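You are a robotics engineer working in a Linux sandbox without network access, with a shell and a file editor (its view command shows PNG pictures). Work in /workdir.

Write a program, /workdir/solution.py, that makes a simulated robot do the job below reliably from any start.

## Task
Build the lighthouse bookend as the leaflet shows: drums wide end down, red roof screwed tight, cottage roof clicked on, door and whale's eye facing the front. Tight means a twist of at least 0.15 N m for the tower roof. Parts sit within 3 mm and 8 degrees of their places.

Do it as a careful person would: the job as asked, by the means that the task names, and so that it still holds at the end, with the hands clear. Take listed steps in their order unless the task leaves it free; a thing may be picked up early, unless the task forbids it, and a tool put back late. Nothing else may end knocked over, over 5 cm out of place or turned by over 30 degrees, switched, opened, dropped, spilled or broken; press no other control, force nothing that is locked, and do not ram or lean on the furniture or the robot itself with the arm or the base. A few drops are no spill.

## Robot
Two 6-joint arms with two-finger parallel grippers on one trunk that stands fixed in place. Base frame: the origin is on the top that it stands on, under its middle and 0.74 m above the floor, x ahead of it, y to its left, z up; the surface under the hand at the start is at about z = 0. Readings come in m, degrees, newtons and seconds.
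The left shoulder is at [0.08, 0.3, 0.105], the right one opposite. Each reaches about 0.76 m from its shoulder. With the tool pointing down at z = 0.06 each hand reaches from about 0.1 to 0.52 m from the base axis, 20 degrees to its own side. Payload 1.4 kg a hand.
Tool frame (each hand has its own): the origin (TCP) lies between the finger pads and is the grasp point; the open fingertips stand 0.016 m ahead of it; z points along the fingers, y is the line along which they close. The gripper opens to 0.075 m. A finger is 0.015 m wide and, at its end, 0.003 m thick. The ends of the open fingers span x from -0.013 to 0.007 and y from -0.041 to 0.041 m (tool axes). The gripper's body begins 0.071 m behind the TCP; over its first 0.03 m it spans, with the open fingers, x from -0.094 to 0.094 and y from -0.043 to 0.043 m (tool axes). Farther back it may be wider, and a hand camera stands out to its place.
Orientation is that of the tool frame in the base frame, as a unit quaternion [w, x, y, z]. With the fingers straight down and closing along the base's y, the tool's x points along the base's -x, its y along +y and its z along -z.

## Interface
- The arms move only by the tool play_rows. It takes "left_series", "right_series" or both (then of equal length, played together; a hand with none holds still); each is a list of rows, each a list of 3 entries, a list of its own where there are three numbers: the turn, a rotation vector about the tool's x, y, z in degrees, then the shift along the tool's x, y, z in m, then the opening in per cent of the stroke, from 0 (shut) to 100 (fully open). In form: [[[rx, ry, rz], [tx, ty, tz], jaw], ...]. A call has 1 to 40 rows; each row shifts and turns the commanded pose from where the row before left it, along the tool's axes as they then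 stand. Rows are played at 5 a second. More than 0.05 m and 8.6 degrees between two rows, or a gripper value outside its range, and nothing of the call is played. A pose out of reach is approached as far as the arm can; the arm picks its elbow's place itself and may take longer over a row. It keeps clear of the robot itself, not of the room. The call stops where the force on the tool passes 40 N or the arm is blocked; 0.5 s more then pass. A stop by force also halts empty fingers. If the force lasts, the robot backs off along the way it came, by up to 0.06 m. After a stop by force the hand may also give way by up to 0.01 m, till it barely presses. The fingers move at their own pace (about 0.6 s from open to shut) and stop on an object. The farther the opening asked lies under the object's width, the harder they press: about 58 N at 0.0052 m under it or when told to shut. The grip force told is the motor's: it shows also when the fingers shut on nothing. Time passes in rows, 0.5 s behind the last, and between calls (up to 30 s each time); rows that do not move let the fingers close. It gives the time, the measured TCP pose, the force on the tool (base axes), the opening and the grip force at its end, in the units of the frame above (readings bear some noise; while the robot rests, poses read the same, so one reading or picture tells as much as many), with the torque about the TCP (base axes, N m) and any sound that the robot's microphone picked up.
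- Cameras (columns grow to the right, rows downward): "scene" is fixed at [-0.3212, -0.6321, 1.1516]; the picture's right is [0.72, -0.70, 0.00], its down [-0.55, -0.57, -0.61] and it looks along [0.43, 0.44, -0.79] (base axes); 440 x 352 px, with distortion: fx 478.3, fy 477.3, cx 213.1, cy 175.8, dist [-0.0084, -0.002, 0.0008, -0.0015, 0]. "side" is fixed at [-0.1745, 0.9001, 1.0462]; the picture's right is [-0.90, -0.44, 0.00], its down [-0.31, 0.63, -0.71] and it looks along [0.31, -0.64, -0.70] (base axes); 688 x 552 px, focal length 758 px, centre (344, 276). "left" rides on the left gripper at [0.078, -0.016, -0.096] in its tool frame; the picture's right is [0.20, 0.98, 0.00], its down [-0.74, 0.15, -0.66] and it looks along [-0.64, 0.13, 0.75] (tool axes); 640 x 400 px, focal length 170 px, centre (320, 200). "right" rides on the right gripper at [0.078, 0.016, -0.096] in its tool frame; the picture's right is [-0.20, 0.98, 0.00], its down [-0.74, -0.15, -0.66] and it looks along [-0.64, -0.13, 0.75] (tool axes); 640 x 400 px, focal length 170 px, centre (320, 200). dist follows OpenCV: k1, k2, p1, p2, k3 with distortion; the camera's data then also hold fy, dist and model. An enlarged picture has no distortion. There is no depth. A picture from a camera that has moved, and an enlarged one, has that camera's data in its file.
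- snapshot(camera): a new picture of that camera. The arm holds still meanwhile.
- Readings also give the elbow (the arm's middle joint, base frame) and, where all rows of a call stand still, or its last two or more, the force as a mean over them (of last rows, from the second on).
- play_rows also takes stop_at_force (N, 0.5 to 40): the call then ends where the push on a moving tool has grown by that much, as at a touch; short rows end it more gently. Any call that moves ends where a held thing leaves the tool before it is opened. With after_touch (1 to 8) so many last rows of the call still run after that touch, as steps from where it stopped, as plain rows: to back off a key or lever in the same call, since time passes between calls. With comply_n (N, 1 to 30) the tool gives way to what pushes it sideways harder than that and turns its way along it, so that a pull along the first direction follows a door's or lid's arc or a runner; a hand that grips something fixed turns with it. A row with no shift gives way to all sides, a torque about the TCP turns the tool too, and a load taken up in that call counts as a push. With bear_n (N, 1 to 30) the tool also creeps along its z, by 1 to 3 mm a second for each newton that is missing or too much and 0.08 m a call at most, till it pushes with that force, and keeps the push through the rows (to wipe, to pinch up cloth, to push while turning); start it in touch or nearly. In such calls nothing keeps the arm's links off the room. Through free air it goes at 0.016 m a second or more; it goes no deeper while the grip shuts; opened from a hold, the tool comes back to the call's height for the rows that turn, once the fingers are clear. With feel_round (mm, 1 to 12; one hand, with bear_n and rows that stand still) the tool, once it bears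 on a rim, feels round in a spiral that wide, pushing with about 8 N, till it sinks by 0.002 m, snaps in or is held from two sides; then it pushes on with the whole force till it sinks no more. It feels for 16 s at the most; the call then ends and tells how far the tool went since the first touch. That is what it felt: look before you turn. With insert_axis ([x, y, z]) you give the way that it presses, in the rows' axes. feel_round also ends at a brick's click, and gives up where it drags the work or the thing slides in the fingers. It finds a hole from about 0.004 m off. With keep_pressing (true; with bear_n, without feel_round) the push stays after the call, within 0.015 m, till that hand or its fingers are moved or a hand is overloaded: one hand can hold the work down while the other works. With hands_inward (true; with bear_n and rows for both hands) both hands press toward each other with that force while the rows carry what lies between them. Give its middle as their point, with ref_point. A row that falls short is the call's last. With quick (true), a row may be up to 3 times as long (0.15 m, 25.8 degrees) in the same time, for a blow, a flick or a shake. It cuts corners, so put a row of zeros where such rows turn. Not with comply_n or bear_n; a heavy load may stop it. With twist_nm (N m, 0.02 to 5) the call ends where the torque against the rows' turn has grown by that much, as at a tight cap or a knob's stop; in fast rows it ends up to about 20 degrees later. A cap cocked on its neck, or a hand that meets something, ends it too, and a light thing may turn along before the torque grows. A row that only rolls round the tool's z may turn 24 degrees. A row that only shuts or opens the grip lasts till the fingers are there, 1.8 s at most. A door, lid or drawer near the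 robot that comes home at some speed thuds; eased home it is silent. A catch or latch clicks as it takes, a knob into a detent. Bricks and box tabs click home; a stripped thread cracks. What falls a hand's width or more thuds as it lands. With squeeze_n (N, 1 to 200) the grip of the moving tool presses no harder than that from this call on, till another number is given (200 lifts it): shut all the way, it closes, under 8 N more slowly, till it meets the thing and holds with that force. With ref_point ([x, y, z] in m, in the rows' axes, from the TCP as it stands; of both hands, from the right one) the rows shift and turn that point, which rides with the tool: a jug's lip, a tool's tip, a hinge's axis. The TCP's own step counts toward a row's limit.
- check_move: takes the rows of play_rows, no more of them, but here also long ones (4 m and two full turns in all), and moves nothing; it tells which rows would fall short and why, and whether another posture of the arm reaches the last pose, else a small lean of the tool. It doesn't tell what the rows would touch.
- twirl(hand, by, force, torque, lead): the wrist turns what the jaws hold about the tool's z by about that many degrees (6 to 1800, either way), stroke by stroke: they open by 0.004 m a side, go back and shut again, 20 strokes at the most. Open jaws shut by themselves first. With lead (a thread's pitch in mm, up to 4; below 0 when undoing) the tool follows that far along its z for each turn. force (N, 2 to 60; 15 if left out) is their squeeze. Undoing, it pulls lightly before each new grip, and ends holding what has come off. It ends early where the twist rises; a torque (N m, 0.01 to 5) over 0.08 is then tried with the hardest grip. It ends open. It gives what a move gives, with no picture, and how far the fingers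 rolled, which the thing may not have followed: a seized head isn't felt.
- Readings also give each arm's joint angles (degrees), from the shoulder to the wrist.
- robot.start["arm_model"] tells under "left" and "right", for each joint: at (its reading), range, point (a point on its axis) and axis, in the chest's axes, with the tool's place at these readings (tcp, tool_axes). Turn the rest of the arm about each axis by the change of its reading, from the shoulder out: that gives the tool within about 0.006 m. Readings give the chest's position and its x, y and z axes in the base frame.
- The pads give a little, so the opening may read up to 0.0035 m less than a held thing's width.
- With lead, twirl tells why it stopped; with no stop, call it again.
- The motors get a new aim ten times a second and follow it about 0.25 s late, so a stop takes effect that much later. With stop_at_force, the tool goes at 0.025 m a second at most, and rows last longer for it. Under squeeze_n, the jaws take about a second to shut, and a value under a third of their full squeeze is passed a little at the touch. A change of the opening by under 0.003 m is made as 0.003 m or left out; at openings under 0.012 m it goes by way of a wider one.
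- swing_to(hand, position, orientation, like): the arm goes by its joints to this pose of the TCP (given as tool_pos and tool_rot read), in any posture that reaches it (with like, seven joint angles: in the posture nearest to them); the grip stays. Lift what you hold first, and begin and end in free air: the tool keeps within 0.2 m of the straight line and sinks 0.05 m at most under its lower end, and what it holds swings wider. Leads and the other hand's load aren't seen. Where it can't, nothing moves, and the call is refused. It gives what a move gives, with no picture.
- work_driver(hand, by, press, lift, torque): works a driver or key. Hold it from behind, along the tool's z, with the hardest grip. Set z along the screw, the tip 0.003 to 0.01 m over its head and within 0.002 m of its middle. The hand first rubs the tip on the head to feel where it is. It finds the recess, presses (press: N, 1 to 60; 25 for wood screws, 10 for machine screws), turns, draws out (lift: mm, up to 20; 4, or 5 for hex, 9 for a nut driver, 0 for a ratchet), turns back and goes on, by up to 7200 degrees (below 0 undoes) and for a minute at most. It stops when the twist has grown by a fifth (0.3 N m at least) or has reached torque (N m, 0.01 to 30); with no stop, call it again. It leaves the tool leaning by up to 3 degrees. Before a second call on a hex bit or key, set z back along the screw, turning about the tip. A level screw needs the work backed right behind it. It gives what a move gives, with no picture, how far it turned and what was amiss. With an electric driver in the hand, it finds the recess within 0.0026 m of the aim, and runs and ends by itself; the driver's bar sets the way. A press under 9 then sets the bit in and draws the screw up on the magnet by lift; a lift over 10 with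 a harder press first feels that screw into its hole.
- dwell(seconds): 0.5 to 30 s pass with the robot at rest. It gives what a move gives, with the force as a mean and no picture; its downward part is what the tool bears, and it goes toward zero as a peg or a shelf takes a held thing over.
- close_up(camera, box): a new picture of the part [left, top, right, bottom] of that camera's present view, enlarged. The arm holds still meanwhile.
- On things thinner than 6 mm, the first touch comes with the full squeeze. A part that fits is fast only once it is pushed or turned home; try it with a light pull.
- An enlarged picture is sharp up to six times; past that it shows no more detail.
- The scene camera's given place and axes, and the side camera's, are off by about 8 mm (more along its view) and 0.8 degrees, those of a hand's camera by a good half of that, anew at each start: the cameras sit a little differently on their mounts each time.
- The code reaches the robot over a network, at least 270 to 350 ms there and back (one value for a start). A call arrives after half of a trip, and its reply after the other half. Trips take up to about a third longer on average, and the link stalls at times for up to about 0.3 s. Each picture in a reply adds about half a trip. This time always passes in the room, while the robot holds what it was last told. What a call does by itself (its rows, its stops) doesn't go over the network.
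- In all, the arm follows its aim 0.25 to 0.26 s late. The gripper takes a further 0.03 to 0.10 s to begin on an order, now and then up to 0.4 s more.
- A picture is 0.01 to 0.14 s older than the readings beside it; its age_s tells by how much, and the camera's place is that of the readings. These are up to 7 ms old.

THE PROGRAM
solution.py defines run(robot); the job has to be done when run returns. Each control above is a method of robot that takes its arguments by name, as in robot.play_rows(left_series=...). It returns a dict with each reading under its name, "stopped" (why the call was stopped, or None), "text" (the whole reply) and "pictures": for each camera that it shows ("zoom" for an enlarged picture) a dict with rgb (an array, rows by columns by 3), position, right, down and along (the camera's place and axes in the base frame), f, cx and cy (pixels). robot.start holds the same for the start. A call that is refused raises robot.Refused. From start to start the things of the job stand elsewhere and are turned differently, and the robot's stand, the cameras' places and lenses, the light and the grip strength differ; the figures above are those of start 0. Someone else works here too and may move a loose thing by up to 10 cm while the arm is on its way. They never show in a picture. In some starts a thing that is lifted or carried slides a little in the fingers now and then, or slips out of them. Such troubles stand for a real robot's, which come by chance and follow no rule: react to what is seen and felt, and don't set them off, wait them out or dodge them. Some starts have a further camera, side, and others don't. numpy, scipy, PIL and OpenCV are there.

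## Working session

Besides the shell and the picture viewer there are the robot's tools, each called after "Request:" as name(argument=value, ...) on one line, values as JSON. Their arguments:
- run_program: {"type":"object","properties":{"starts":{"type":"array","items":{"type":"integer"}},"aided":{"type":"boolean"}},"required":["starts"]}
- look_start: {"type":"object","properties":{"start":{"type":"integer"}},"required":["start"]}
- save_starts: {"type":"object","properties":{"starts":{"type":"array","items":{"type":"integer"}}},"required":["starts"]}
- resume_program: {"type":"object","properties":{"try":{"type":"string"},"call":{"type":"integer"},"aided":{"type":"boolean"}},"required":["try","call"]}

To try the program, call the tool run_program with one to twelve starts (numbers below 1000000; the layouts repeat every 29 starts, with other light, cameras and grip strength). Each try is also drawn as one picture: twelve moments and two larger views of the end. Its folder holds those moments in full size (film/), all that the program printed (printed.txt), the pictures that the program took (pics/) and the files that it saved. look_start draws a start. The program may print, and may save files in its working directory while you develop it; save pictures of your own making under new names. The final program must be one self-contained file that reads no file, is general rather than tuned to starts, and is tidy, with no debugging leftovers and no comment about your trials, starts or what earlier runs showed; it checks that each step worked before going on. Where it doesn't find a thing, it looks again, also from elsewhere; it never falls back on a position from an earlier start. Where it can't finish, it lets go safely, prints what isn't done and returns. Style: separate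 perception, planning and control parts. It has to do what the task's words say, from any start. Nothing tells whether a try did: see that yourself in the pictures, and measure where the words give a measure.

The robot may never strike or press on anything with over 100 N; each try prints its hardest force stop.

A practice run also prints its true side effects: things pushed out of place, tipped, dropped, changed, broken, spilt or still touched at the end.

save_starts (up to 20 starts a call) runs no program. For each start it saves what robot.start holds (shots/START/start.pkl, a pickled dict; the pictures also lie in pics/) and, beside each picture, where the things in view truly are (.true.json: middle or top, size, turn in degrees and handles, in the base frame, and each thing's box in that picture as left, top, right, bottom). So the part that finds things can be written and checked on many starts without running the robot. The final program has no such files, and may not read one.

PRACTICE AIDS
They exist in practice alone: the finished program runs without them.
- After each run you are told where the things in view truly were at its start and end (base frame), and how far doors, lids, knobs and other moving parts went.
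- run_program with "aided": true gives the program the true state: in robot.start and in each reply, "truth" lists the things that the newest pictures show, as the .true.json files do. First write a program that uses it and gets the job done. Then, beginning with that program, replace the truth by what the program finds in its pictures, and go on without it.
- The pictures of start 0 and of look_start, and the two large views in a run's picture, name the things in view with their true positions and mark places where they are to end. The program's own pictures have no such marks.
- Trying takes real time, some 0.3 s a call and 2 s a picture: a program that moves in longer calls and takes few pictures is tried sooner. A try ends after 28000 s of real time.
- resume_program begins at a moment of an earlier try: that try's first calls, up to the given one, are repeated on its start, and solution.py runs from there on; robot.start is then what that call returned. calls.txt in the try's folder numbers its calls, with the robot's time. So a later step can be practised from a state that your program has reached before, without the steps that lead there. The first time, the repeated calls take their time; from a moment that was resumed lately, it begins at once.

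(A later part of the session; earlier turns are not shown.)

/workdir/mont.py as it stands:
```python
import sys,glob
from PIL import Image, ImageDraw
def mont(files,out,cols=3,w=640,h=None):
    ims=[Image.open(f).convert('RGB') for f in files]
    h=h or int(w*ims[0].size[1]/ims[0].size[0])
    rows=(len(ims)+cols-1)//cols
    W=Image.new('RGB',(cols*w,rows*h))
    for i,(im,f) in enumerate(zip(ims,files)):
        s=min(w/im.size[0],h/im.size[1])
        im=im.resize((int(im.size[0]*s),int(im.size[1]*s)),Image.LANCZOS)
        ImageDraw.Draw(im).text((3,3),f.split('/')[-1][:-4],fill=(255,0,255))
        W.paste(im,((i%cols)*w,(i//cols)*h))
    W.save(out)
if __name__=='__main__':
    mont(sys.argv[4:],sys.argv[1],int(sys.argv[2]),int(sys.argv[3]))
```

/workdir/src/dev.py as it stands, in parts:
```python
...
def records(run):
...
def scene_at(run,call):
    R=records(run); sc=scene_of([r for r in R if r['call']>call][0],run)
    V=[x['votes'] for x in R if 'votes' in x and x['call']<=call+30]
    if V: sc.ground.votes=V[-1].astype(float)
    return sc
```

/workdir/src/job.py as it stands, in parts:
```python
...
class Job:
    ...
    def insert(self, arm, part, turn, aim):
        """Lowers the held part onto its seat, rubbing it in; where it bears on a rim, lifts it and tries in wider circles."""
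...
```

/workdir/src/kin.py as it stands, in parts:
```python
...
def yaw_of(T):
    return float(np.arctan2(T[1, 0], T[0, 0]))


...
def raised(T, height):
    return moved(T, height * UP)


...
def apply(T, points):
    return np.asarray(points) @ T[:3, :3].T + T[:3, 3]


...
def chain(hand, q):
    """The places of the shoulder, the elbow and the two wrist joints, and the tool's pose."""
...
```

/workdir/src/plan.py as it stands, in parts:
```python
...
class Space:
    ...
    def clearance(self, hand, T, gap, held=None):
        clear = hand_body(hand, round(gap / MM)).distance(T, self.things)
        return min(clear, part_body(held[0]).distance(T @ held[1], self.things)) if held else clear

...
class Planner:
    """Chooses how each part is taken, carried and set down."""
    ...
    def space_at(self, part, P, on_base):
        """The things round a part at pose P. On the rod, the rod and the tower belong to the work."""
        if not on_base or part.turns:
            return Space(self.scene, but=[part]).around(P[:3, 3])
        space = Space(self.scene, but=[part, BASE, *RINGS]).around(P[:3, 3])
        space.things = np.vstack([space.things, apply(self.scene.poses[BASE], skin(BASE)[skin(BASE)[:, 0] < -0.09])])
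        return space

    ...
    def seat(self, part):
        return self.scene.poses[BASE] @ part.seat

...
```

```bash
cd /workdir && W=170 ./lg 031_start5 320 | grep -v near | head -70
```

```text
 322 465.9 aim 0.77 [-0.3 0.7 0.0 deg | -0.6 -0.0 133.8 mm] entry 142 T [0.229, 0.014, 0.165] -36.0
 328 475.6 SEAT rock disc 0.78 0.89 [0.5 0.3 -0.0 deg | 0.3 0.3 0.1 mm] true [0.23, 0.014, 0.031] -36.0
 329 480.1 PICK large red drum left 25 0 0.07
 335 490.4 look large red drum 0.88 True [0.4 1.0 -0.0 deg | 0.4 0.0 1.0 mm] true [0.338, 0.345, 0.018] -86.0
 339 493.7 look large red drum 0.82 True [0.4 0.8 -0.0 deg | -0.3 -0.2 0.7 mm] true [0.338, 0.345, 0.018] -86.0
 342 499.6 at part 0.74 [0.0 -0.0 0.2 deg | -0.2 -0.7 0.0 mm] [ 0.2 -0.1 1.5]
 343 501.4 gripped 47.20 29.40 [-0.1 -0.2 0.3 deg | 0.3 -0.2 0.6 mm]
 346 503.8 PUT 0.04
 348 509.4 stop stopped in row 7 (left hand): the held thing left the tool; the commanded pose is now the measured one []
 348 509.4 SETBACK the arm did not get through
 348 509.4 LOST large red drum 0.00 true [0.438, 0.271, 0.018] -32.0
 349 510.9 HUNT large red drum [0.35 0.18 0. ]
 353 514.1 survey left True 0.90 [ 0.32 0.05 -0.42 -2.61 -1.09 0.96] [-12.89 -0.17 0.41]
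 354 514.1 SEAT not shown large red drum 0.90
 357 519.7 survey left True 0.93 [ 0.41 0.12 -0.51 -2.57 -1.11 1.03] [-13.06 -0.45 -0.02]
 358 519.7 PICK large red drum left 25 19 0.19
 362 525.0 look large red drum 0.60 True [-0.8 1.4 0.0 deg | 8.0 14.1 -2.8 mm] true [0.438, 0.271, 0.018] -32.0
 363 525.0 PICK large red drum left 25 5 0.22
 367 534.8 look large red drum 0.57 True [0.8 0.2 -0.0 deg | 1.9 -17.4 -0.3 mm] true [0.438, 0.271, 0.018] -32.0
 368 534.8 PICK large red drum left 25 20 0.17
 372 544.0 look large red drum 0.58 True [-0.4 0.4 0.0 deg | -3.5 16.0 0.5 mm] true [0.438, 0.271, 0.018] -32.0
 373 544.0 PICK large red drum left 25 5 0.20
 377 553.2 look large red drum 0.56 True [0.8 0.4 -0.0 deg | 3.0 -16.5 0.1 mm] true [0.438, 0.271, 0.018] -32.0
 378 553.2 PICK large red drum left 25 20 0.17
 382 562.5 look large red drum 0.56 True [-0.5 0.2 0.0 deg | -3.1 16.4 0.0 mm] true [0.438, 0.271, 0.018] -32.0
 383 562.5 PICK large red drum left 25 5 0.20
 387 571.8 look large red drum 0.54 True [0.9 0.2 0.0 deg | 3.0 -15.9 -0.5 mm] true [0.438, 0.271, 0.018] -32.0
 388 571.8 SETBACK no hand gets over the large red drum
 389 575.8 PICK large red drum left 25 20 0.17
 393 582.3 look large red drum 0.57 True [-0.5 0.4 -0.0 deg | -3.1 16.2 0.2 mm] true [0.438, 0.271, 0.018] -32.0
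 394 582.3 PICK large red drum left 25 19 0.76
 398 588.0 look large red drum 0.56 True [-0.7 0.2 0.0 deg | 1.6 2.0 -0.2 mm] true [0.438, 0.271, 0.018] -32.0
 399 588.0 PICK large red drum left 25 19 0.49
 403 593.5 look large red drum 0.60 True [-0.7 0.1 -0.0 deg | 0.3 -0.1 -0.4 mm] true [0.438, 0.271, 0.018] -32.0
 404 593.5 PICK large red drum left 25 19 0.52
 408 599.0 look large red drum 0.61 True [-0.7 0.1 -0.0 deg | 0.0 -0.3 -0.1 mm] true [0.438, 0.271, 0.018] -32.0
 412 602.7 look large red drum 0.57 True [-0.5 0.0 -0.0 deg | -0.2 -0.1 -2.1 mm] true [0.438, 0.271, 0.018] -32.0
 412 602.7 SETBACK the large red drum is no longer under the hand
 413 606.2 PICK large red drum left 25 21 1.25
 417 609.8 look large red drum 0.55 True [-0.3 0.1 0.0 deg | -3.9 -3.7 0.3 mm] true [0.438, 0.271, 0.018] -32.0
 418 609.8 PICK large red drum left 25 3 0.95
 422 618.0 look large red drum 0.54 True [0.7 0.2 0.0 deg | 0.3 -13.1 0.5 mm] true [0.438, 0.271, 0.018] -32.0
 424 618.0 PICK large red drum left 25 20 0.28
 428 627.1 look large red drum 0.54 True [-0.4 0.3 -0.0 deg | 0.9 14.8 -0.5 mm] true [0.438, 0.271, 0.018] -32.0
 429 627.1 PICK large red drum left 25 3 1.16
 433 635.7 look large red drum 0.56 True [0.7 0.2 0.0 deg | -1.0 -14.3 0.5 mm] true [0.438, 0.271, 0.018] -32.0
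 435 635.7 PICK large red drum left 25 20 0.29
 439 645.2 look large red drum 0.58 True [-0.5 0.3 -0.0 deg | 0.7 14.2 -0.3 mm] true [0.438, 0.271, 0.018] -32.0
 440 645.2 PICK large red drum left 25 3 1.15
 444 653.9 look large red drum 0.57 True [0.8 0.2 -0.0 deg | -0.8 -13.6 -0.0 mm] true [0.438, 0.271, 0.018] -32.0
 445 653.9 SETBACK no hand gets over the large red drum
 446 658.1 PICK large red drum left 25 20 0.33
 450 664.0 look large red drum 0.56 True [-0.6 0.4 0.0 deg | 0.6 13.8 -0.2 mm] true [0.438, 0.271, 0.018] -32.0
 451 664.0 PICK large red drum left 25 21 1.26
 455 669.9 look large red drum 0.55 True [-0.2 1.0 -0.0 deg | -1.4 -0.6 -0.2 mm] true [0.438, 0.271, 0.018] -32.0
 456 669.9 HUNT large red drum [0.43 0.28 0.01]
 461 675.6 survey left True None [ 0.41 0.12 -0.51 -2.57 -1.11 1.03] [-13.06 -0.45 -0.02]
 467 682.1 survey left True 0.84 [ 0.39 0.15 -0.58 -2.53 -1.1 0.97] [-13.21 -0.38 -0.28]
 468 682.1 PICK large red drum left 25 21 0.65
 472 687.7 look large red drum 0.54 True [-0.4 0.1 0.0 deg | -1.6 3.2 -3.4 mm] true [0.438, 0.271, 0.018] -32.0
 473 687.7 HUNT large red drum [0.43 0.27 0.02]
 478 693.4 survey left True None [ 0.39 0.15 -0.58 -2.53 -1.1 0.97] [-13.21 -0.38 -0.28]
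 483 699.2 survey left True 0.84 [ 0.37 0.16 -0.63 -2.5 -1.09 0.93] [-13.31 -0.3 -0.45]
 484 699.2 PICK large red drum left 25 21 0.60
 488 704.8 look large red drum 0.57 True [-0.3 0.1 0.0 deg | -1.5 3.6 -3.9 mm] true [0.438, 0.271, 0.018] -32.0
 489 704.8 HUNT large red drum [0.43 0.27 0.02]
 494 710.7 survey left True None [ 0.37 0.16 -0.63 -2.5 -1.09 0.93] [-13.31 -0.3 -0.45]
 499 717.0 survey left True 0.84 [ 0.35 0.17 -0.65 -2.49 -1.08 0.9 ] [-13.37 -0.23 -0.54]
 500 717.0 PICK large red drum left 25 21 0.57
 504 722.6 look large red drum 0.54 True [-0.3 0.1 0.0 deg | -2.0 3.6 -3.6 mm] true [0.438, 0.271, 0.018] -32.0
```

```bash
cd /workdir && f=$(ls runs/031_start5/d*look_large_red* | sed -n '1p;3p;4p;13p'); python mont.py /tmp/m.png 2 560 $f; ls runs/031_start5 | grep -v "^d"; W=170 ./lg 031_start22 505 860 | grep -v near | head -70
```

```text
calls.txt
film.png
log.txt
printed.txt
solution.py
views.pkl
 505 720.4 aim 0.85 [-0.6 0.6 0.0 deg | -1.7 -0.5 87.9 mm] entry 80 T [0.361, -0.155, 0.184] -115.0
 509 728.2 aim 0.85 [-0.1 -0.2 -0.0 deg | 0.2 -0.3 73.3 mm] entry 80 T [0.363, -0.156, 0.169] -115.0
 515 737.4 SEAT small red drum 0.76 0.84 [-0.2 0.9 0.0 deg | 0.5 0.2 -0.3 mm] true [0.363, -0.155, 0.096] -115.0
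 516 742.3 PICK small white drum right 25 5 0.06
 520 747.3 look small white drum 0.00 True [0.0 0.0 0.0 deg | 4.1 25.3 -0.0 mm] true [0.21, 0.197, 0.016] -100.0
 523 747.3 HUNT small white drum [0.21 0.2 0. ]
 529 760.9 survey left True 0.89 [ 0.81 0.1 -1.23 4.16 -0.91 1.27] [10.58 -1.77 -5.14]
 530 760.9 PICK small white drum right 25 5 0.06
 536 774.3 look small white drum 0.00 True [0.0 0.0 0.0 deg | 2.6 21.7 -0.0 mm] true [0.21, 0.197, 0.016] -100.0
 539 774.3 HUNT small white drum [0.21 0.2 0.01]
 545 787.8 survey left True 0.87 [ 0.8 0.11 -1.35 4.27 -0.89 1.24] [10.53 -1.82 -5.69]
 546 787.8 PICK small white drum right 25 5 0.06
 552 801.1 look small white drum 0.00 True [0.0 0.0 0.0 deg | 1.9 22.1 -0.0 mm] true [0.21, 0.197, 0.016] -100.0
 555 801.1 HUNT small white drum [0.21 0.2 0.01]
 561 814.8 survey left True 0.86 [ 0.8 0.11 -1.44 4.35 -0.87 1.22] [10.48 -1.9 -6.15]
 562 814.8 PICK small white drum right 25 5 0.06
 568 828.2 look small white drum 0.00 True [0.0 0.0 0.0 deg | 2.4 22.9 -0.0 mm] true [0.21, 0.197, 0.016] -100.0
 571 828.2 HUNT small white drum [0.21 0.2 0.01]
 577 841.7 survey left True 0.85 [ 0.8 0.12 -1.5 4.41 -0.86 1.2 ] [10.42 -1.95 -6.45]
 578 841.7 PICK small white drum right 25 5 0.06
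 584 854.9 look small white drum 0.00 True [0.0 0.0 0.0 deg | 1.3 22.2 -0.0 mm] true [0.21, 0.197, 0.016] -100.0
 587 854.9 HUNT small white drum [0.21 0.2 0.01]
 593 868.4 survey left True 0.87 [ 0.8 0.12 -1.54 4.44 -0.85 1.19] [10.43 -1.95 -6.63]
 594 868.4 PICK small white drum right 25 5 0.06
 600 881.6 look small white drum 0.00 True [0.0 0.0 0.0 deg | 1.1 22.2 -0.0 mm] true [0.21, 0.197, 0.016] -100.0
 603 881.6 SETBACK no hand gets over the small white drum
 604 885.8 HUNT small white drum [0.21 0.2 0.01]
 610 896.5 survey left True 0.83 [ 0.8 0.12 -1.56 4.46 -0.85 1.18] [10.42 -1.97 -6.78]
 611 896.5 PICK small white drum right 30 2 0.19
 617 909.6 look small white drum 0.00 True [0.0 0.0 0.0 deg | 11.1 14.2 -0.0 mm] true [0.21, 0.197, 0.016] -100.0
 620 909.6 HUNT small white drum [0.21 0.2 0.01]
 626 923.0 survey left True 0.83 [ 0.79 0.12 -1.58 4.48 -0.85 1.18] [10.43 -1.98 -6.88]
 627 923.0 PICK small white drum right 30 2 0.19
 633 936.2 look small white drum 0.00 True [0.0 0.0 0.0 deg | 12.2 14.5 -0.0 mm] true [0.21, 0.197, 0.016] -100.0
 636 936.2 HUNT small white drum [0.21 0.2 0.01]
 642 949.6 survey left True 0.85 [ 0.79 0.11 -1.59 4.49 -0.84 1.17] [10.43 -1.97 -6.96]
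 643 949.6 PICK small white drum right 30 2 0.19
 649 962.8 look small white drum 0.00 True [0.0 0.0 0.0 deg | 12.0 14.6 -0.0 mm] true [0.21, 0.197, 0.016] -100.0
 652 962.8 HUNT small white drum [0.21 0.2 0.01]
 658 976.2 survey left True 0.86 [ 0.79 0.11 -1.6 4.5 -0.84 1.17] [10.42 -1.97 -7.04]
 659 976.2 PICK small white drum right 30 2 0.19
 665 989.3 look small white drum 0.00 True [0.0 0.0 0.0 deg | 11.1 14.1 0.0 mm] true [0.21, 0.197, 0.016] -100.0
 668 989.3 HUNT small white drum [0.21 0.2 0. ]
 674 1002.6 survey left True 0.88 [ 0.79 0.11 -1.61 4.51 -0.84 1.17] [10.43 -1.99 -7.11]
 675 1002.6 PICK small white drum right 30 2 0.19
 681 1016.1 look small white drum 0.00 True [0.0 0.0 0.0 deg | 11.2 13.9 -0.0 mm] true [0.21, 0.197, 0.016] -100.0
 684 1016.1 HUNT small white drum [0.21 0.2 0.01]
 690 1029.6 survey left True 0.89 [ 0.79 0.11 -1.62 4.52 -0.84 1.17] [10.44 -1.98 -7.16]
 691 1029.6 PICK small white drum right 30 2 0.19
 697 1042.8 look small white drum 0.00 True [0.0 0.0 0.0 deg | 11.0 14.6 -0.0 mm] true [0.21, 0.197, 0.016] -100.0
 700 1042.8 SETBACK no hand gets over the small white drum
 701 1047.1 HUNT small white drum [0.21 0.2 0.01]
 707 1057.6 survey left True 0.86 [ 0.79 0.11 -1.63 4.53 -0.84 1.17] [10.44 -1.98 -7.19]
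 708 1057.6 PICK small white drum right 30 8 0.20
 714 1071.8 look small white drum 0.00 True [0.0 0.0 0.0 deg | -12.3 28.3 -0.0 mm] true [0.21, 0.197, 0.016] -100.0
 717 1071.8 HUNT small white drum [0.21 0.2 0. ]
 723 1086.0 survey left True 0.87 [ 0.79 0.11 -1.63 4.53 -0.84 1.17] [10.46 -1.97 -7.24]
 724 1086.0 PICK small white drum right 30 8 0.20
 730 1100.2 look small white drum 0.00 True [0.0 0.0 0.0 deg | -12.0 28.5 0.0 mm] true [0.21, 0.197, 0.016] -100.0
 733 1100.2 HUNT small white drum [0.21 0.2 0. ]
 739 1114.5 survey left True 0.88 [ 0.79 0.11 -1.64 4.54 -0.84 1.17] [10.46 -1.96 -7.27]
 740 1114.5 PICK small white drum right 30 8 0.20
 746 1128.6 look small white drum 0.00 True [0.0 0.0 0.0 deg | -11.6 27.0 0.0 mm] true [0.21, 0.197, 0.016] -100.0
 749 1128.6 HUNT small white drum [0.21 0.2 0.01]
 755 1142.8 survey left True 0.85 [ 0.79 0.11 -1.64 4.55 -0.84 1.17] [10.46 -1.96 -7.31]
 756 1142.8 PICK small white drum right 30 8 0.19
 762 1156.9 look small white drum 0.00 True [0.0 0.0 0.0 deg | -12.6 26.9 0.0 mm] true [0.21, 0.197, 0.016] -100.0
 765 1156.9 HUNT small white drum [0.21 0.2 0.01]
 771 1171.2 survey left True 0.87 [ 0.78 0.1 -1.65 4.55 -0.84 1.16] [10.46 -1.96 -7.34]
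 772 1171.2 PICK small white drum right 30 8 0.20
```

View /tmp/m.png

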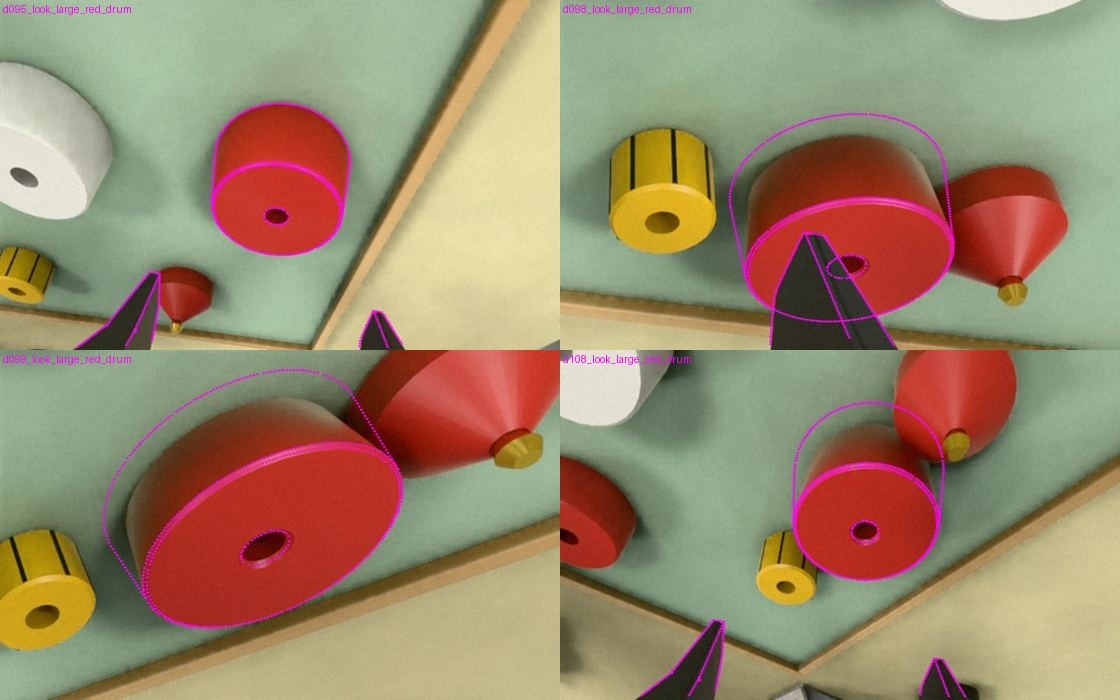

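```bash
cd /workdir
f=$(ls runs/031_start22/d*look_small_white* | sed -n '1p;2p;20p;40p'); python mont.py /tmp/m.png 2 560 $f; W=190 ./lg 031_start22 0 500 | grep -E "survey|look|stop|SETB|anew|PICK|set down"; W=190 ./lg 031_start22 775 860 | grep -v near;  W=190 ./lg 031_start3 0 183 | grep -v near
```

```text
 8 16.1 base put anew False
 8 16.1 survey left True 0.99 [-0. 0.46 0.59 2.26 -0.29 -0.15] [12.9 0.96 2.25]
 24 30.7 survey left True 0.98 [ 0.02 0.55 0.57 1.76 -0.03 -0.59] [10.77 0.41 3.04]
 28 35.9 survey left True 0.98 [-0.03 0.07 0.04 2.85 -0.54 0.53] [11.61 1.45 0.26]
 34 42.7 survey left True 0.95 [ 0.01 -0.12 -0.17 3.28 -0.76 0.94] [11.85 1.52 -1.12]
 40 50.9 survey left True None [ 0.01 -0.12 -0.17 3.28 -0.76 0.94] [11.85 1.52 -1.12]
 49 60.8 survey right True 0.96 [ 0.54 0.15 0.6 4.64 -3.25 -2.31] [21.43 8.16 -2.85]
 55 70.0 survey right True 0.96 [ 0.55 0.02 0.49 4.55 -3.07 -2.51] [20.36 7.8 -3.67]
 61 76.5 survey right True 0.97 [ 1.07 0. 0.18 4.82 -3.11 -1.55] [19.15 5.57 -4.19]
 68 83.1 survey right True None [ 1.07 0. 0.18 4.82 -3.11 -1.55] [19.15 5.57 -4.19]
 73 89.7 survey right True None [ 1.07 0. 0.18 4.82 -3.11 -1.55] [19.15 5.57 -4.19]
 74 94.7 PICK whale right 0 0 1.53
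 78 98.0 look whale 0.94 True [-1.6 -0.3 0.4 deg | -11.5 -1.5 4.9 mm] true [0.265, -0.54, 0.027] -69.0
 82 100.9 look whale 0.93 True [-1.9 -0.2 0.1 deg | 0.2 -0.1 0.3 mm] true [0.265, -0.54, 0.027] -69.0
 116 145.5 PICK cottage right 20 0 1.92
 123 156.8 look cottage 0.97 False [0.3 -1.8 0.8 deg | 2.4 -5.6 2.6 mm] true [0.238, -0.443, 0.023] -148.0
 127 159.7 look cottage 0.89 False [0.0 -1.5 -0.1 deg | -0.3 0.6 0.6 mm] true [0.238, -0.443, 0.023] -148.0
 140 182.1 stop stopped in row 10 (right hand): the force on the tool passed its limit at 40 N (the readings are from after the stop); the commanded pose is now the measured one []
 140 182.1 SETBACK the arm did not get through
 145 186.3 base put anew [0.2 0.2 -1.3 deg | 15.3 8.3 0.5 mm]
 151 194.7 stop stopped in row 11 (right hand): the force on the tool passed its limit at 44 N (the readings are from after the stop); the commanded pose is now the measured one []
 151 194.7 SETBACK the arm did not get through
 159 207.8 set down [0.4 -0.4 0.3 deg | 1.5 -1.9 10.6 mm]
 163 211.3 look cottage 0.99 False [1.3 -2.1 -0.0 deg | -0.4 1.2 -0.0 mm] true [0.192, 0.116, 0.023] 76.0
 163 211.3 PICK cottage right 5 6 1.33
 167 217.2 look cottage 0.97 True [1.1 -1.3 0.4 deg | -0.3 2.0 -0.6 mm] true [0.192, 0.116, 0.023] 76.0
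 171 220.1 look cottage 0.93 True [2.2 -1.6 -0.2 deg | 1.0 0.3 0.8 mm] true [0.192, 0.116, 0.023] 76.0
 229 320.6 SETBACK the cottage does not go onto its seat
 267 377.2 PICK cottage roof right 0 18 1.78
 275 387.2 look cottage roof 0.99 True [0.3 0.8 0.1 deg | -4.3 5.3 0.1 mm] true [0.326, -0.391, 0.017] -69.0
 279 390.3 look cottage roof 0.96 True [0.8 0.6 -0.0 deg | -0.2 0.1 0.4 mm] true [0.326, -0.391, 0.017] -69.0
 319 444.4 PICK rock disc right 40 9 2.18
 326 463.6 look rock disc 0.94 True [1.4 0.2 -0.0 deg | 1.9 9.1 1.5 mm] true [0.115, -0.052, 0.007] 152.0
 326 463.6 PICK rock disc right 40 9 3.27
 333 476.4 look rock disc 0.91 True [1.4 0.2 0.0 deg | -0.4 0.3 0.1 mm] true [0.115, -0.052, 0.007] 152.0
 333 476.4 PICK rock disc right 40 8 4.27
 340 488.7 look rock disc 0.94 True [1.5 0.1 0.0 deg | -0.7 0.9 0.0 mm] true [0.115, -0.052, 0.007] 152.0
 344 491.8 look rock disc 0.97 True [1.5 0.2 0.0 deg | -0.5 0.4 0.4 mm] true [0.115, -0.052, 0.007] 152.0
 376 537.1 PICK large red drum right 30 5 0.11
 380 544.8 look large red drum 0.00 True [0.0 0.0 0.0 deg | 9.0 30.7 0.0 mm] true [0.298, 0.181, 0.018] -100.0
 388 559.0 survey left True 0.94 [ 0.83 0.08 -1.06 4.03 -0.97 1.41] [11.03 -1.36 -4.42]
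 389 559.0 PICK large red drum right 25 2 0.07
 395 572.9 look large red drum 0.91 True [0.8 0.7 -0.0 deg | -1.8 8.1 8.7 mm] true [0.339, 0.139, 0.018] -103.0
 399 575.8 look large red drum 0.81 True [0.9 0.6 -0.0 deg | -0.6 0.4 0.3 mm] true [0.339, 0.139, 0.018] -103.0
 436 630.4 PICK large white drum right 20 4 1.50
 444 639.1 look large white drum 0.90 True [0.6 0.5 0.0 deg | -1.1 8.7 9.1 mm] true [0.284, 0.098, 0.018] -100.0
 448 642.0 look large white drum 0.77 True [0.8 0.5 0.0 deg | -2.0 1.4 0.4 mm] true [0.284, 0.098, 0.018] -100.0
 476 684.4 PICK small red drum right 30 3 2.08
 484 697.3 look small red drum 0.86 True [0.3 0.8 -0.0 deg | -1.2 10.1 6.9 mm] true [0.269, 0.014, 0.016] -100.0
 488 700.4 look small red drum 0.84 True [0.5 0.5 -0.0 deg | -1.6 1.2 0.4 mm] true [0.269, 0.014, 0.016] -100.0
 778 1185.5 look small white drum 0.00 True [0.0 0.0 0.0 deg | -12.0 28.5 -0.0 mm] true [0.21, 0.197, 0.016] -100.0
 781 1185.5 HUNT small white drum [0.21 0.2 0. ]
 787 1199.8 survey left True 0.87 [ 0.78 0.1 -1.65 4.56 -0.84 1.16] [10.48 -1.95 -7.37]
 788 1199.8 PICK small white drum right 30 8 0.20
 794 1214.0 look small white drum 0.00 True [0.0 0.0 0.0 deg | -12.7 28.2 -0.0 mm] true [0.21, 0.197, 0.016] -100.0
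 797 1214.0 SETBACK no hand gets over the small white drum
 798 1218.4 HUNT small white drum [0.21 0.2 0.01]
 804 1229.5 survey left True 0.85 [ 0.78 0.1 -1.66 4.56 -0.84 1.16] [10.48 -1.95 -7.41]
 805 1229.5 PICK small white drum left 40 18 0.93
 809 1236.8 look small white drum 0.85 True [-0.2 0.1 0.0 deg | -0.4 -4.2 1.6 mm] true [0.21, 0.197, 0.016] -100.0
 813 1239.9 look small white drum 0.86 True [-0.3 0.2 0.0 deg | -0.2 -0.7 0.1 mm] true [0.21, 0.197, 0.016] -100.0
 816 1245.1 at part 1.21 [-0.1 0.1 -0.0 deg | 0.2 -1.1 0.6 mm] [ 0.1 -0.4 0.2]
 817 1246.9 gripped 34.70 27.50 [-0.1 0.0 -0.1 deg | 1.0 -0.6 0.5 mm]
 820 1249.2 PUT inf
 827 1262.1 set down [-0.5 0.1 -0.3 deg | -2.0 -1.2 -0.7 mm]
 831 1265.6 look small white drum 0.70 True [0.3 0.4 0.0 deg | -1.3 0.8 -0.1 mm] true [0.384, 0.297, 0.01] -7.0
 831 1265.6 PICK small white drum left 40 0 0.89
 835 1270.2 look small white drum 0.70 True [0.4 0.4 0.0 deg | 0.1 -0.1 -0.1 mm] true [0.384, 0.297, 0.01] -7.0
 839 1273.6 look small white drum 0.70 True [-0.1 0.3 0.0 deg | 0.0 0.5 -0.4 mm] true [0.384, 0.297, 0.01] -7.0
 842 1279.2 at part 1.02 [0.2 -0.1 0.1 deg | 0.3 -1.0 0.0 mm] [ 1.5 -0.1 1.3]
 843 1281.1 gripped 34.70 29.20 [0.2 -0.2 0.0 deg | 1.7 -0.6 0.7 mm]
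 846 1283.3 PUT 0.59
 851 1289.9 aim 0.78 [0.8 -0.1 -0.0 deg | -2.6 -0.5 79.2 mm] entry 60 T [0.36, -0.155, 0.196] -66.0
 855 1294.5 aim 0.79 [0.3 0.2 0.0 deg | -2.0 -0.1 63.0 mm] entry 60 T [0.361, -0.156, 0.179] -66.0
 859 1302.2 aim 0.87 [0.9 0.2 -0.0 deg | 0.9 -0.7 56.9 mm] entry 60 T [0.364, -0.156, 0.174] -65.0
 9 15.6 survey left True None [0. 0. 0. 0. 0. 0.] [0. 0. 0.]
 13 23.3 base put anew False
 13 23.3 survey left True 0.98 [-0.01 0.49 1.05 4.25 -0.28 -0.14] [23.61 0.96 0.8 ]
 33 40.8 survey left True None [-0.01 0.49 1.05 4.25 -0.28 -0.14] [23.61 0.96 0.8 ]
 46 53.0 survey left True 0.98 [-0.16 0.16 0.56 5.27 -0.55 -1.58] [24.32 3.92 -1.25]
 54 60.4 survey left True 0.92 [-0.02 -0. 0.06 6.1 -1.04 -1.27] [23.81 4.25 -3.48]
 61 68.4 survey left True 0.89 [ 0.29 0.25 -0.37 6.39 -1.31 -1.33] [21.44 3.06 -3.66]
 66 75.2 survey left True 0.91 [ 0.16 0.29 -0.65 6.69 -1.27 -1.25] [20.49 3.64 -4.25]
 75 87.4 survey right True 0.99 [-0.37 -0.42 -0.57 -1.53 -0.95 1.97] [-9.93 2.63 -2.74]
 81 94.9 survey right True None [-0.37 -0.42 -0.57 -1.53 -0.95 1.97] [-9.93 2.63 -2.74]
 84 100.4 survey right True 1.00 [-0.45 -0.43 -0.51 -1.61 -0.64 2.12] [-9.57 2.2 -1.74]
 88 104.9 survey right True 0.95 [-0.45 -0.21 -0.28 -1.64 -0.2 2.08] [-7.86 0.74 0.71]
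 91 111.7 survey right True None [-0.45 -0.21 -0.28 -1.64 -0.2 2.08] [-7.86 0.74 0.71]
 92 114.8 found [0.6 0.75 0.63 0.71 0.45 0.46 0.6 0.47 0.52 0.53 0.53] 0
 92 114.8 PICK whale left 15 0 1.75
 96 122.0 look whale 0.86 True [0.2 1.0 0.1 deg | -15.0 -5.1 13.1 mm] true [0.208, -0.145, 0.027] -79.0
 101 124.8 look whale 0.55 True [3.0 2.7 -176.0 deg | -3.1 1.4 -7.7 mm] true [0.208, -0.145, 0.027] -79.0
 101 124.8 SETBACK the whale is no longer under the hand
 102 129.3 PICK whale left 15 0 2.02
 107 133.9 look whale 0.65 True [1.3 4.2 -177.8 deg | -4.2 1.3 -5.3 mm] true [0.208, -0.145, 0.027] -79.0
 107 133.9 PICK whale left 10 12 2.69
 112 141.2 look whale 0.93 True [0.0 -0.1 178.0 deg | -3.2 1.1 4.7 mm] true [0.208, -0.145, 0.027] -79.0
 112 141.2 PICK whale left 15 0 1.97
 116 145.7 look whale 0.86 True [0.0 0.4 -0.0 deg | 0.2 -0.0 0.3 mm] true [0.208, -0.145, 0.027] -79.0
 121 148.5 look whale 0.49 True [0.3 3.7 -174.4 deg | -1.3 3.5 -9.3 mm] true [0.208, -0.145, 0.027] -79.0
 121 148.5 SETBACK the whale is no longer under the hand
 122 152.5 PICK whale right 10 12 2.66
 128 169.6 look whale 0.99 True [-0.1 0.4 -0.1 deg | -0.4 4.3 -5.9 mm] true [0.208, -0.145, 0.027] -79.0
 132 172.6 look whale 0.99 True [-0.2 0.4 -0.2 deg | -0.5 0.4 -1.1 mm] true [0.208, -0.145, 0.027] -79.0
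 135 177.7 at part 0.05 [0.3 -0.0 -0.1 deg | 0.0 0.0 0.0 mm] [ 0. -0.2 2.1]
 136 179.8 gripped 11.40 25.70 [0.0 0.1 0.2 deg | 0.5 0.4 1.4 mm]
 150 199.3 set down [0.3 0.8 0.3 deg | -1.6 -0.7 7.0 mm]
 154 202.6 look whale 0.97 True [-0.2 0.1 -0.2 deg | 0.9 -0.5 0.3 mm] true [0.183, 0.112, 0.019] -75.0
 154 202.6 PICK whale left 5 0 1.41
 164 221.4 look whale 0.98 True [-1.0 -0.5 -0.3 deg | 1.4 -5.6 -3.7 mm] true [0.183, 0.112, 0.019] -75.0
 168 224.4 look whale 0.90 True [-0.5 0.4 0.0 deg | 0.1 -1.2 0.6 mm] true [0.183, 0.112, 0.019] -75.0
 171 229.5 at part 0.26 [-0.1 -0.3 0.0 deg | 0.1 -0.1 -0.2 mm] [0.9 0.7 1.4]
 172 231.4 gripped 11.40 25.00 [-0.0 0.1 0.1 deg | 1.1 -0.6 1.1 mm]
 175 233.6 PUT 1.93
 183 241.9 aim 0.93 [0.5 0.4 -0.3 deg | -1.6 0.6 36.1 mm] entry 12 T [0.362, 0.209, 0.066] -80.0
```

View /tmp/m.png

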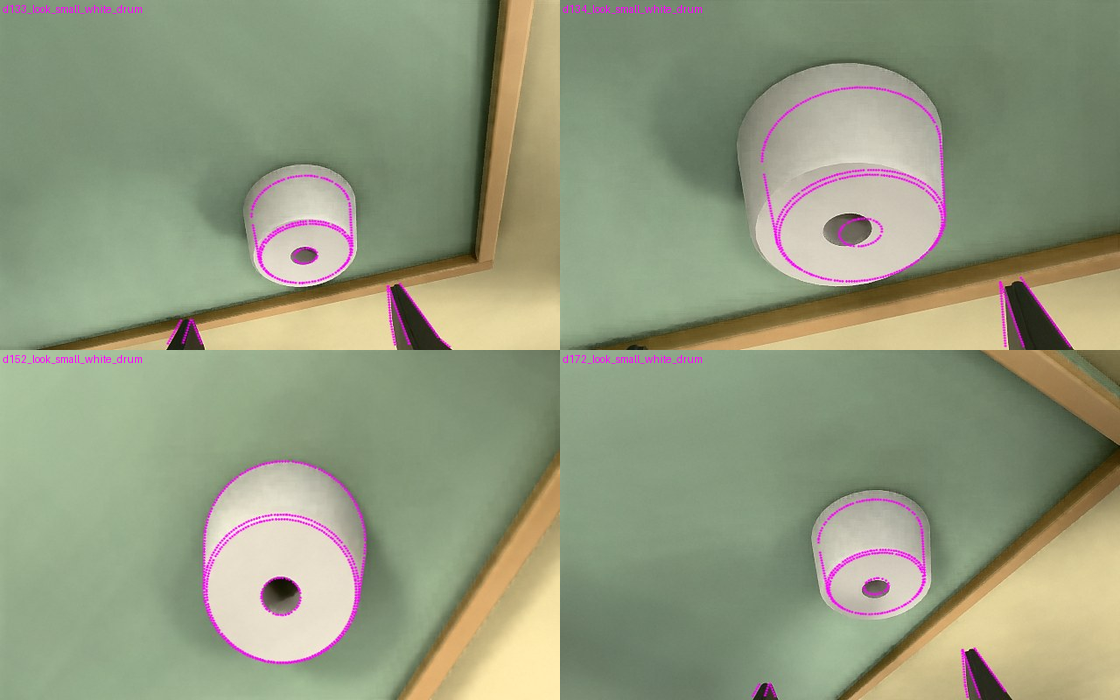

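```bash
cd /workdir && W=190 ./lg 031_start22 127 160; sed -n '133,152p' runs/031_start22/calls.txt; cat > /tmp/t.py <<'EOF'
import sys; sys.path.insert(0,'/workdir/src')
from dev import *
for call in (136,147):
    sc=scene_at('031_start22',call); pl=Planner(sc); h='right'; part,g=sc.held[h]; P=pl.seat(part); T=raised(P@inv(g),0.036); sp=pl.space_at(part,P,True); B=sc.poses[BASE]
    q=ik(h,T); pts,_=chain(h,q)
    print(call,'base',B[:3,3],np.degrees(yaw_of(B)),'tool',T[:3,3]*1e3,'q',np.degrees(q),'clear',sp.clearance(h,T,.04)*1e3)
    print('  in base frame: elbow,forearm,wrist',[apply(inv(B),p)*1e3 for p in pts[1:]],'tool z',inv(B)[:3,:3]@T[:3,2],'tool x',inv(B)[:3,:3]@T[:3,0],'cam',apply(inv(B)@T,[.085,.018,-.105])*1e3)
    for n,t in records('031_start22')[30]['truth'].items():
        if 'leaf' in n or 'base' in n: print(n,t['centre'],t['size'],t.get('yaw'))
EOF
python /tmp/t.py
```

```text
 127 159.7 look cottage 0.89 False [0.0 -1.5 -0.1 deg | -0.3 0.6 0.6 mm] true [0.238, -0.443, 0.023] -148.0
 130 165.1 at part 0.50 [0.1 0.5 0.2 deg | -0.1 0.3 -0.4 mm] [0. 0.2 1.7]
 131 167.0 gripped 31.70 25.90 [0.0 0.2 0.0 deg | -0.6 -0.2 0.2 mm]
 134 169.2 near cottage 0.97 0.88 [0.5 -1.2 -0.7 deg | 0.3 0.2 -0.1 mm]
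 134 169.2 PUT 1.20
 140 182.1 stop stopped in row 10 (right hand): the force on the tool passed its limit at 40 N (the readings are from after the stop); the commanded pose is now the measured one []
 140 182.1 SETBACK the arm did not get through
 141 183.5 PUT 4.20
 145 186.3 base put anew [0.2 0.2 -1.3 deg | 15.3 8.3 0.5 mm]
 145 186.3 PUT 1.91
 151 194.7 stop stopped in row 11 (right hand): the force on the tool passed its limit at 44 N (the readings are from after the stop); the commanded pose is now the measured one []
 151 194.7 SETBACK the arm did not get through
 156 201.1 near cottage 0.95 0.94 [-0.8 -3.3 -0.3 deg | -0.3 -0.1 1.8 mm]
 159 207.8 set down [0.4 -0.4 0.3 deg | 1.5 -1.9 10.6 mm]
133 169.6 s snapshot
134 170.1 s close_up
135 170.9 s check_move
136 177.2 s play_rows
137 177.6 s snapshot
138 178.1 s close_up
139 179.1 s check_move
140 182.1 s play_rows
141 183.5 s play_rows
142 183.9 s check_move
143 186.3 s play_rows
144 186.7 s snapshot
145 187.2 s close_up
146 187.8 s check_move
147 189.9 s play_rows
148 190.2 s snapshot
149 190.8 s close_up
150 191.7 s check_move
151 194.7 s play_rows
152 196.1 s play_rows
136 base [ 0.37 -0.18  0.  ] 0.7779641426953011 tool [ 437.01 -153.1    86.24] q [22.04 22.54 -4.17 54.34 -6.87 19.51] clear 6.6619816
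  in base frame: elbow,forearm,wrist [array([-202.56,  -72.  ,  348.83]), array([ 31.76,  19.17, 328.55]), array([ 52.24,  27.14, 257.89])] tool z [ 0.32 -0.   -0.95] tool x [-0.95 -0.01 -0.32] cam [-50.73  43.18 158.58]
bookend base [0.388, -0.174, 0.083] [0.224, 0.12, 0.166] 0.0
lighthouse bookend leaflet [0.624, -0.15, 0.133] [0.42, 0.193, 0.265] -90.0
147 base [ 0.39 -0.17  0.  ] -0.5280475662117453 tool [ 453.45 -146.63   86.24] q [ 22.05  26.71 -10.17  56.34  -7.26  20.77] clear 6.6619816
  in base frame: elbow,forearm,wrist [array([-200.52,  -77.94,  340.83]), array([ 32.12,  18.78, 328.61]), array([ 52.24,  27.14, 257.89])] tool z [ 0.32 -0.   -0.95] tool x [-0.95 -0.01 -0.32] cam [-50.73  43.18 158.58]
bookend base [0.388, -0.174, 0.083] [0.224, 0.12, 0.166] 0.0
lighthouse bookend leaflet [0.624, -0.15, 0.133] [0.42, 0.193, 0.265] -90.0
```

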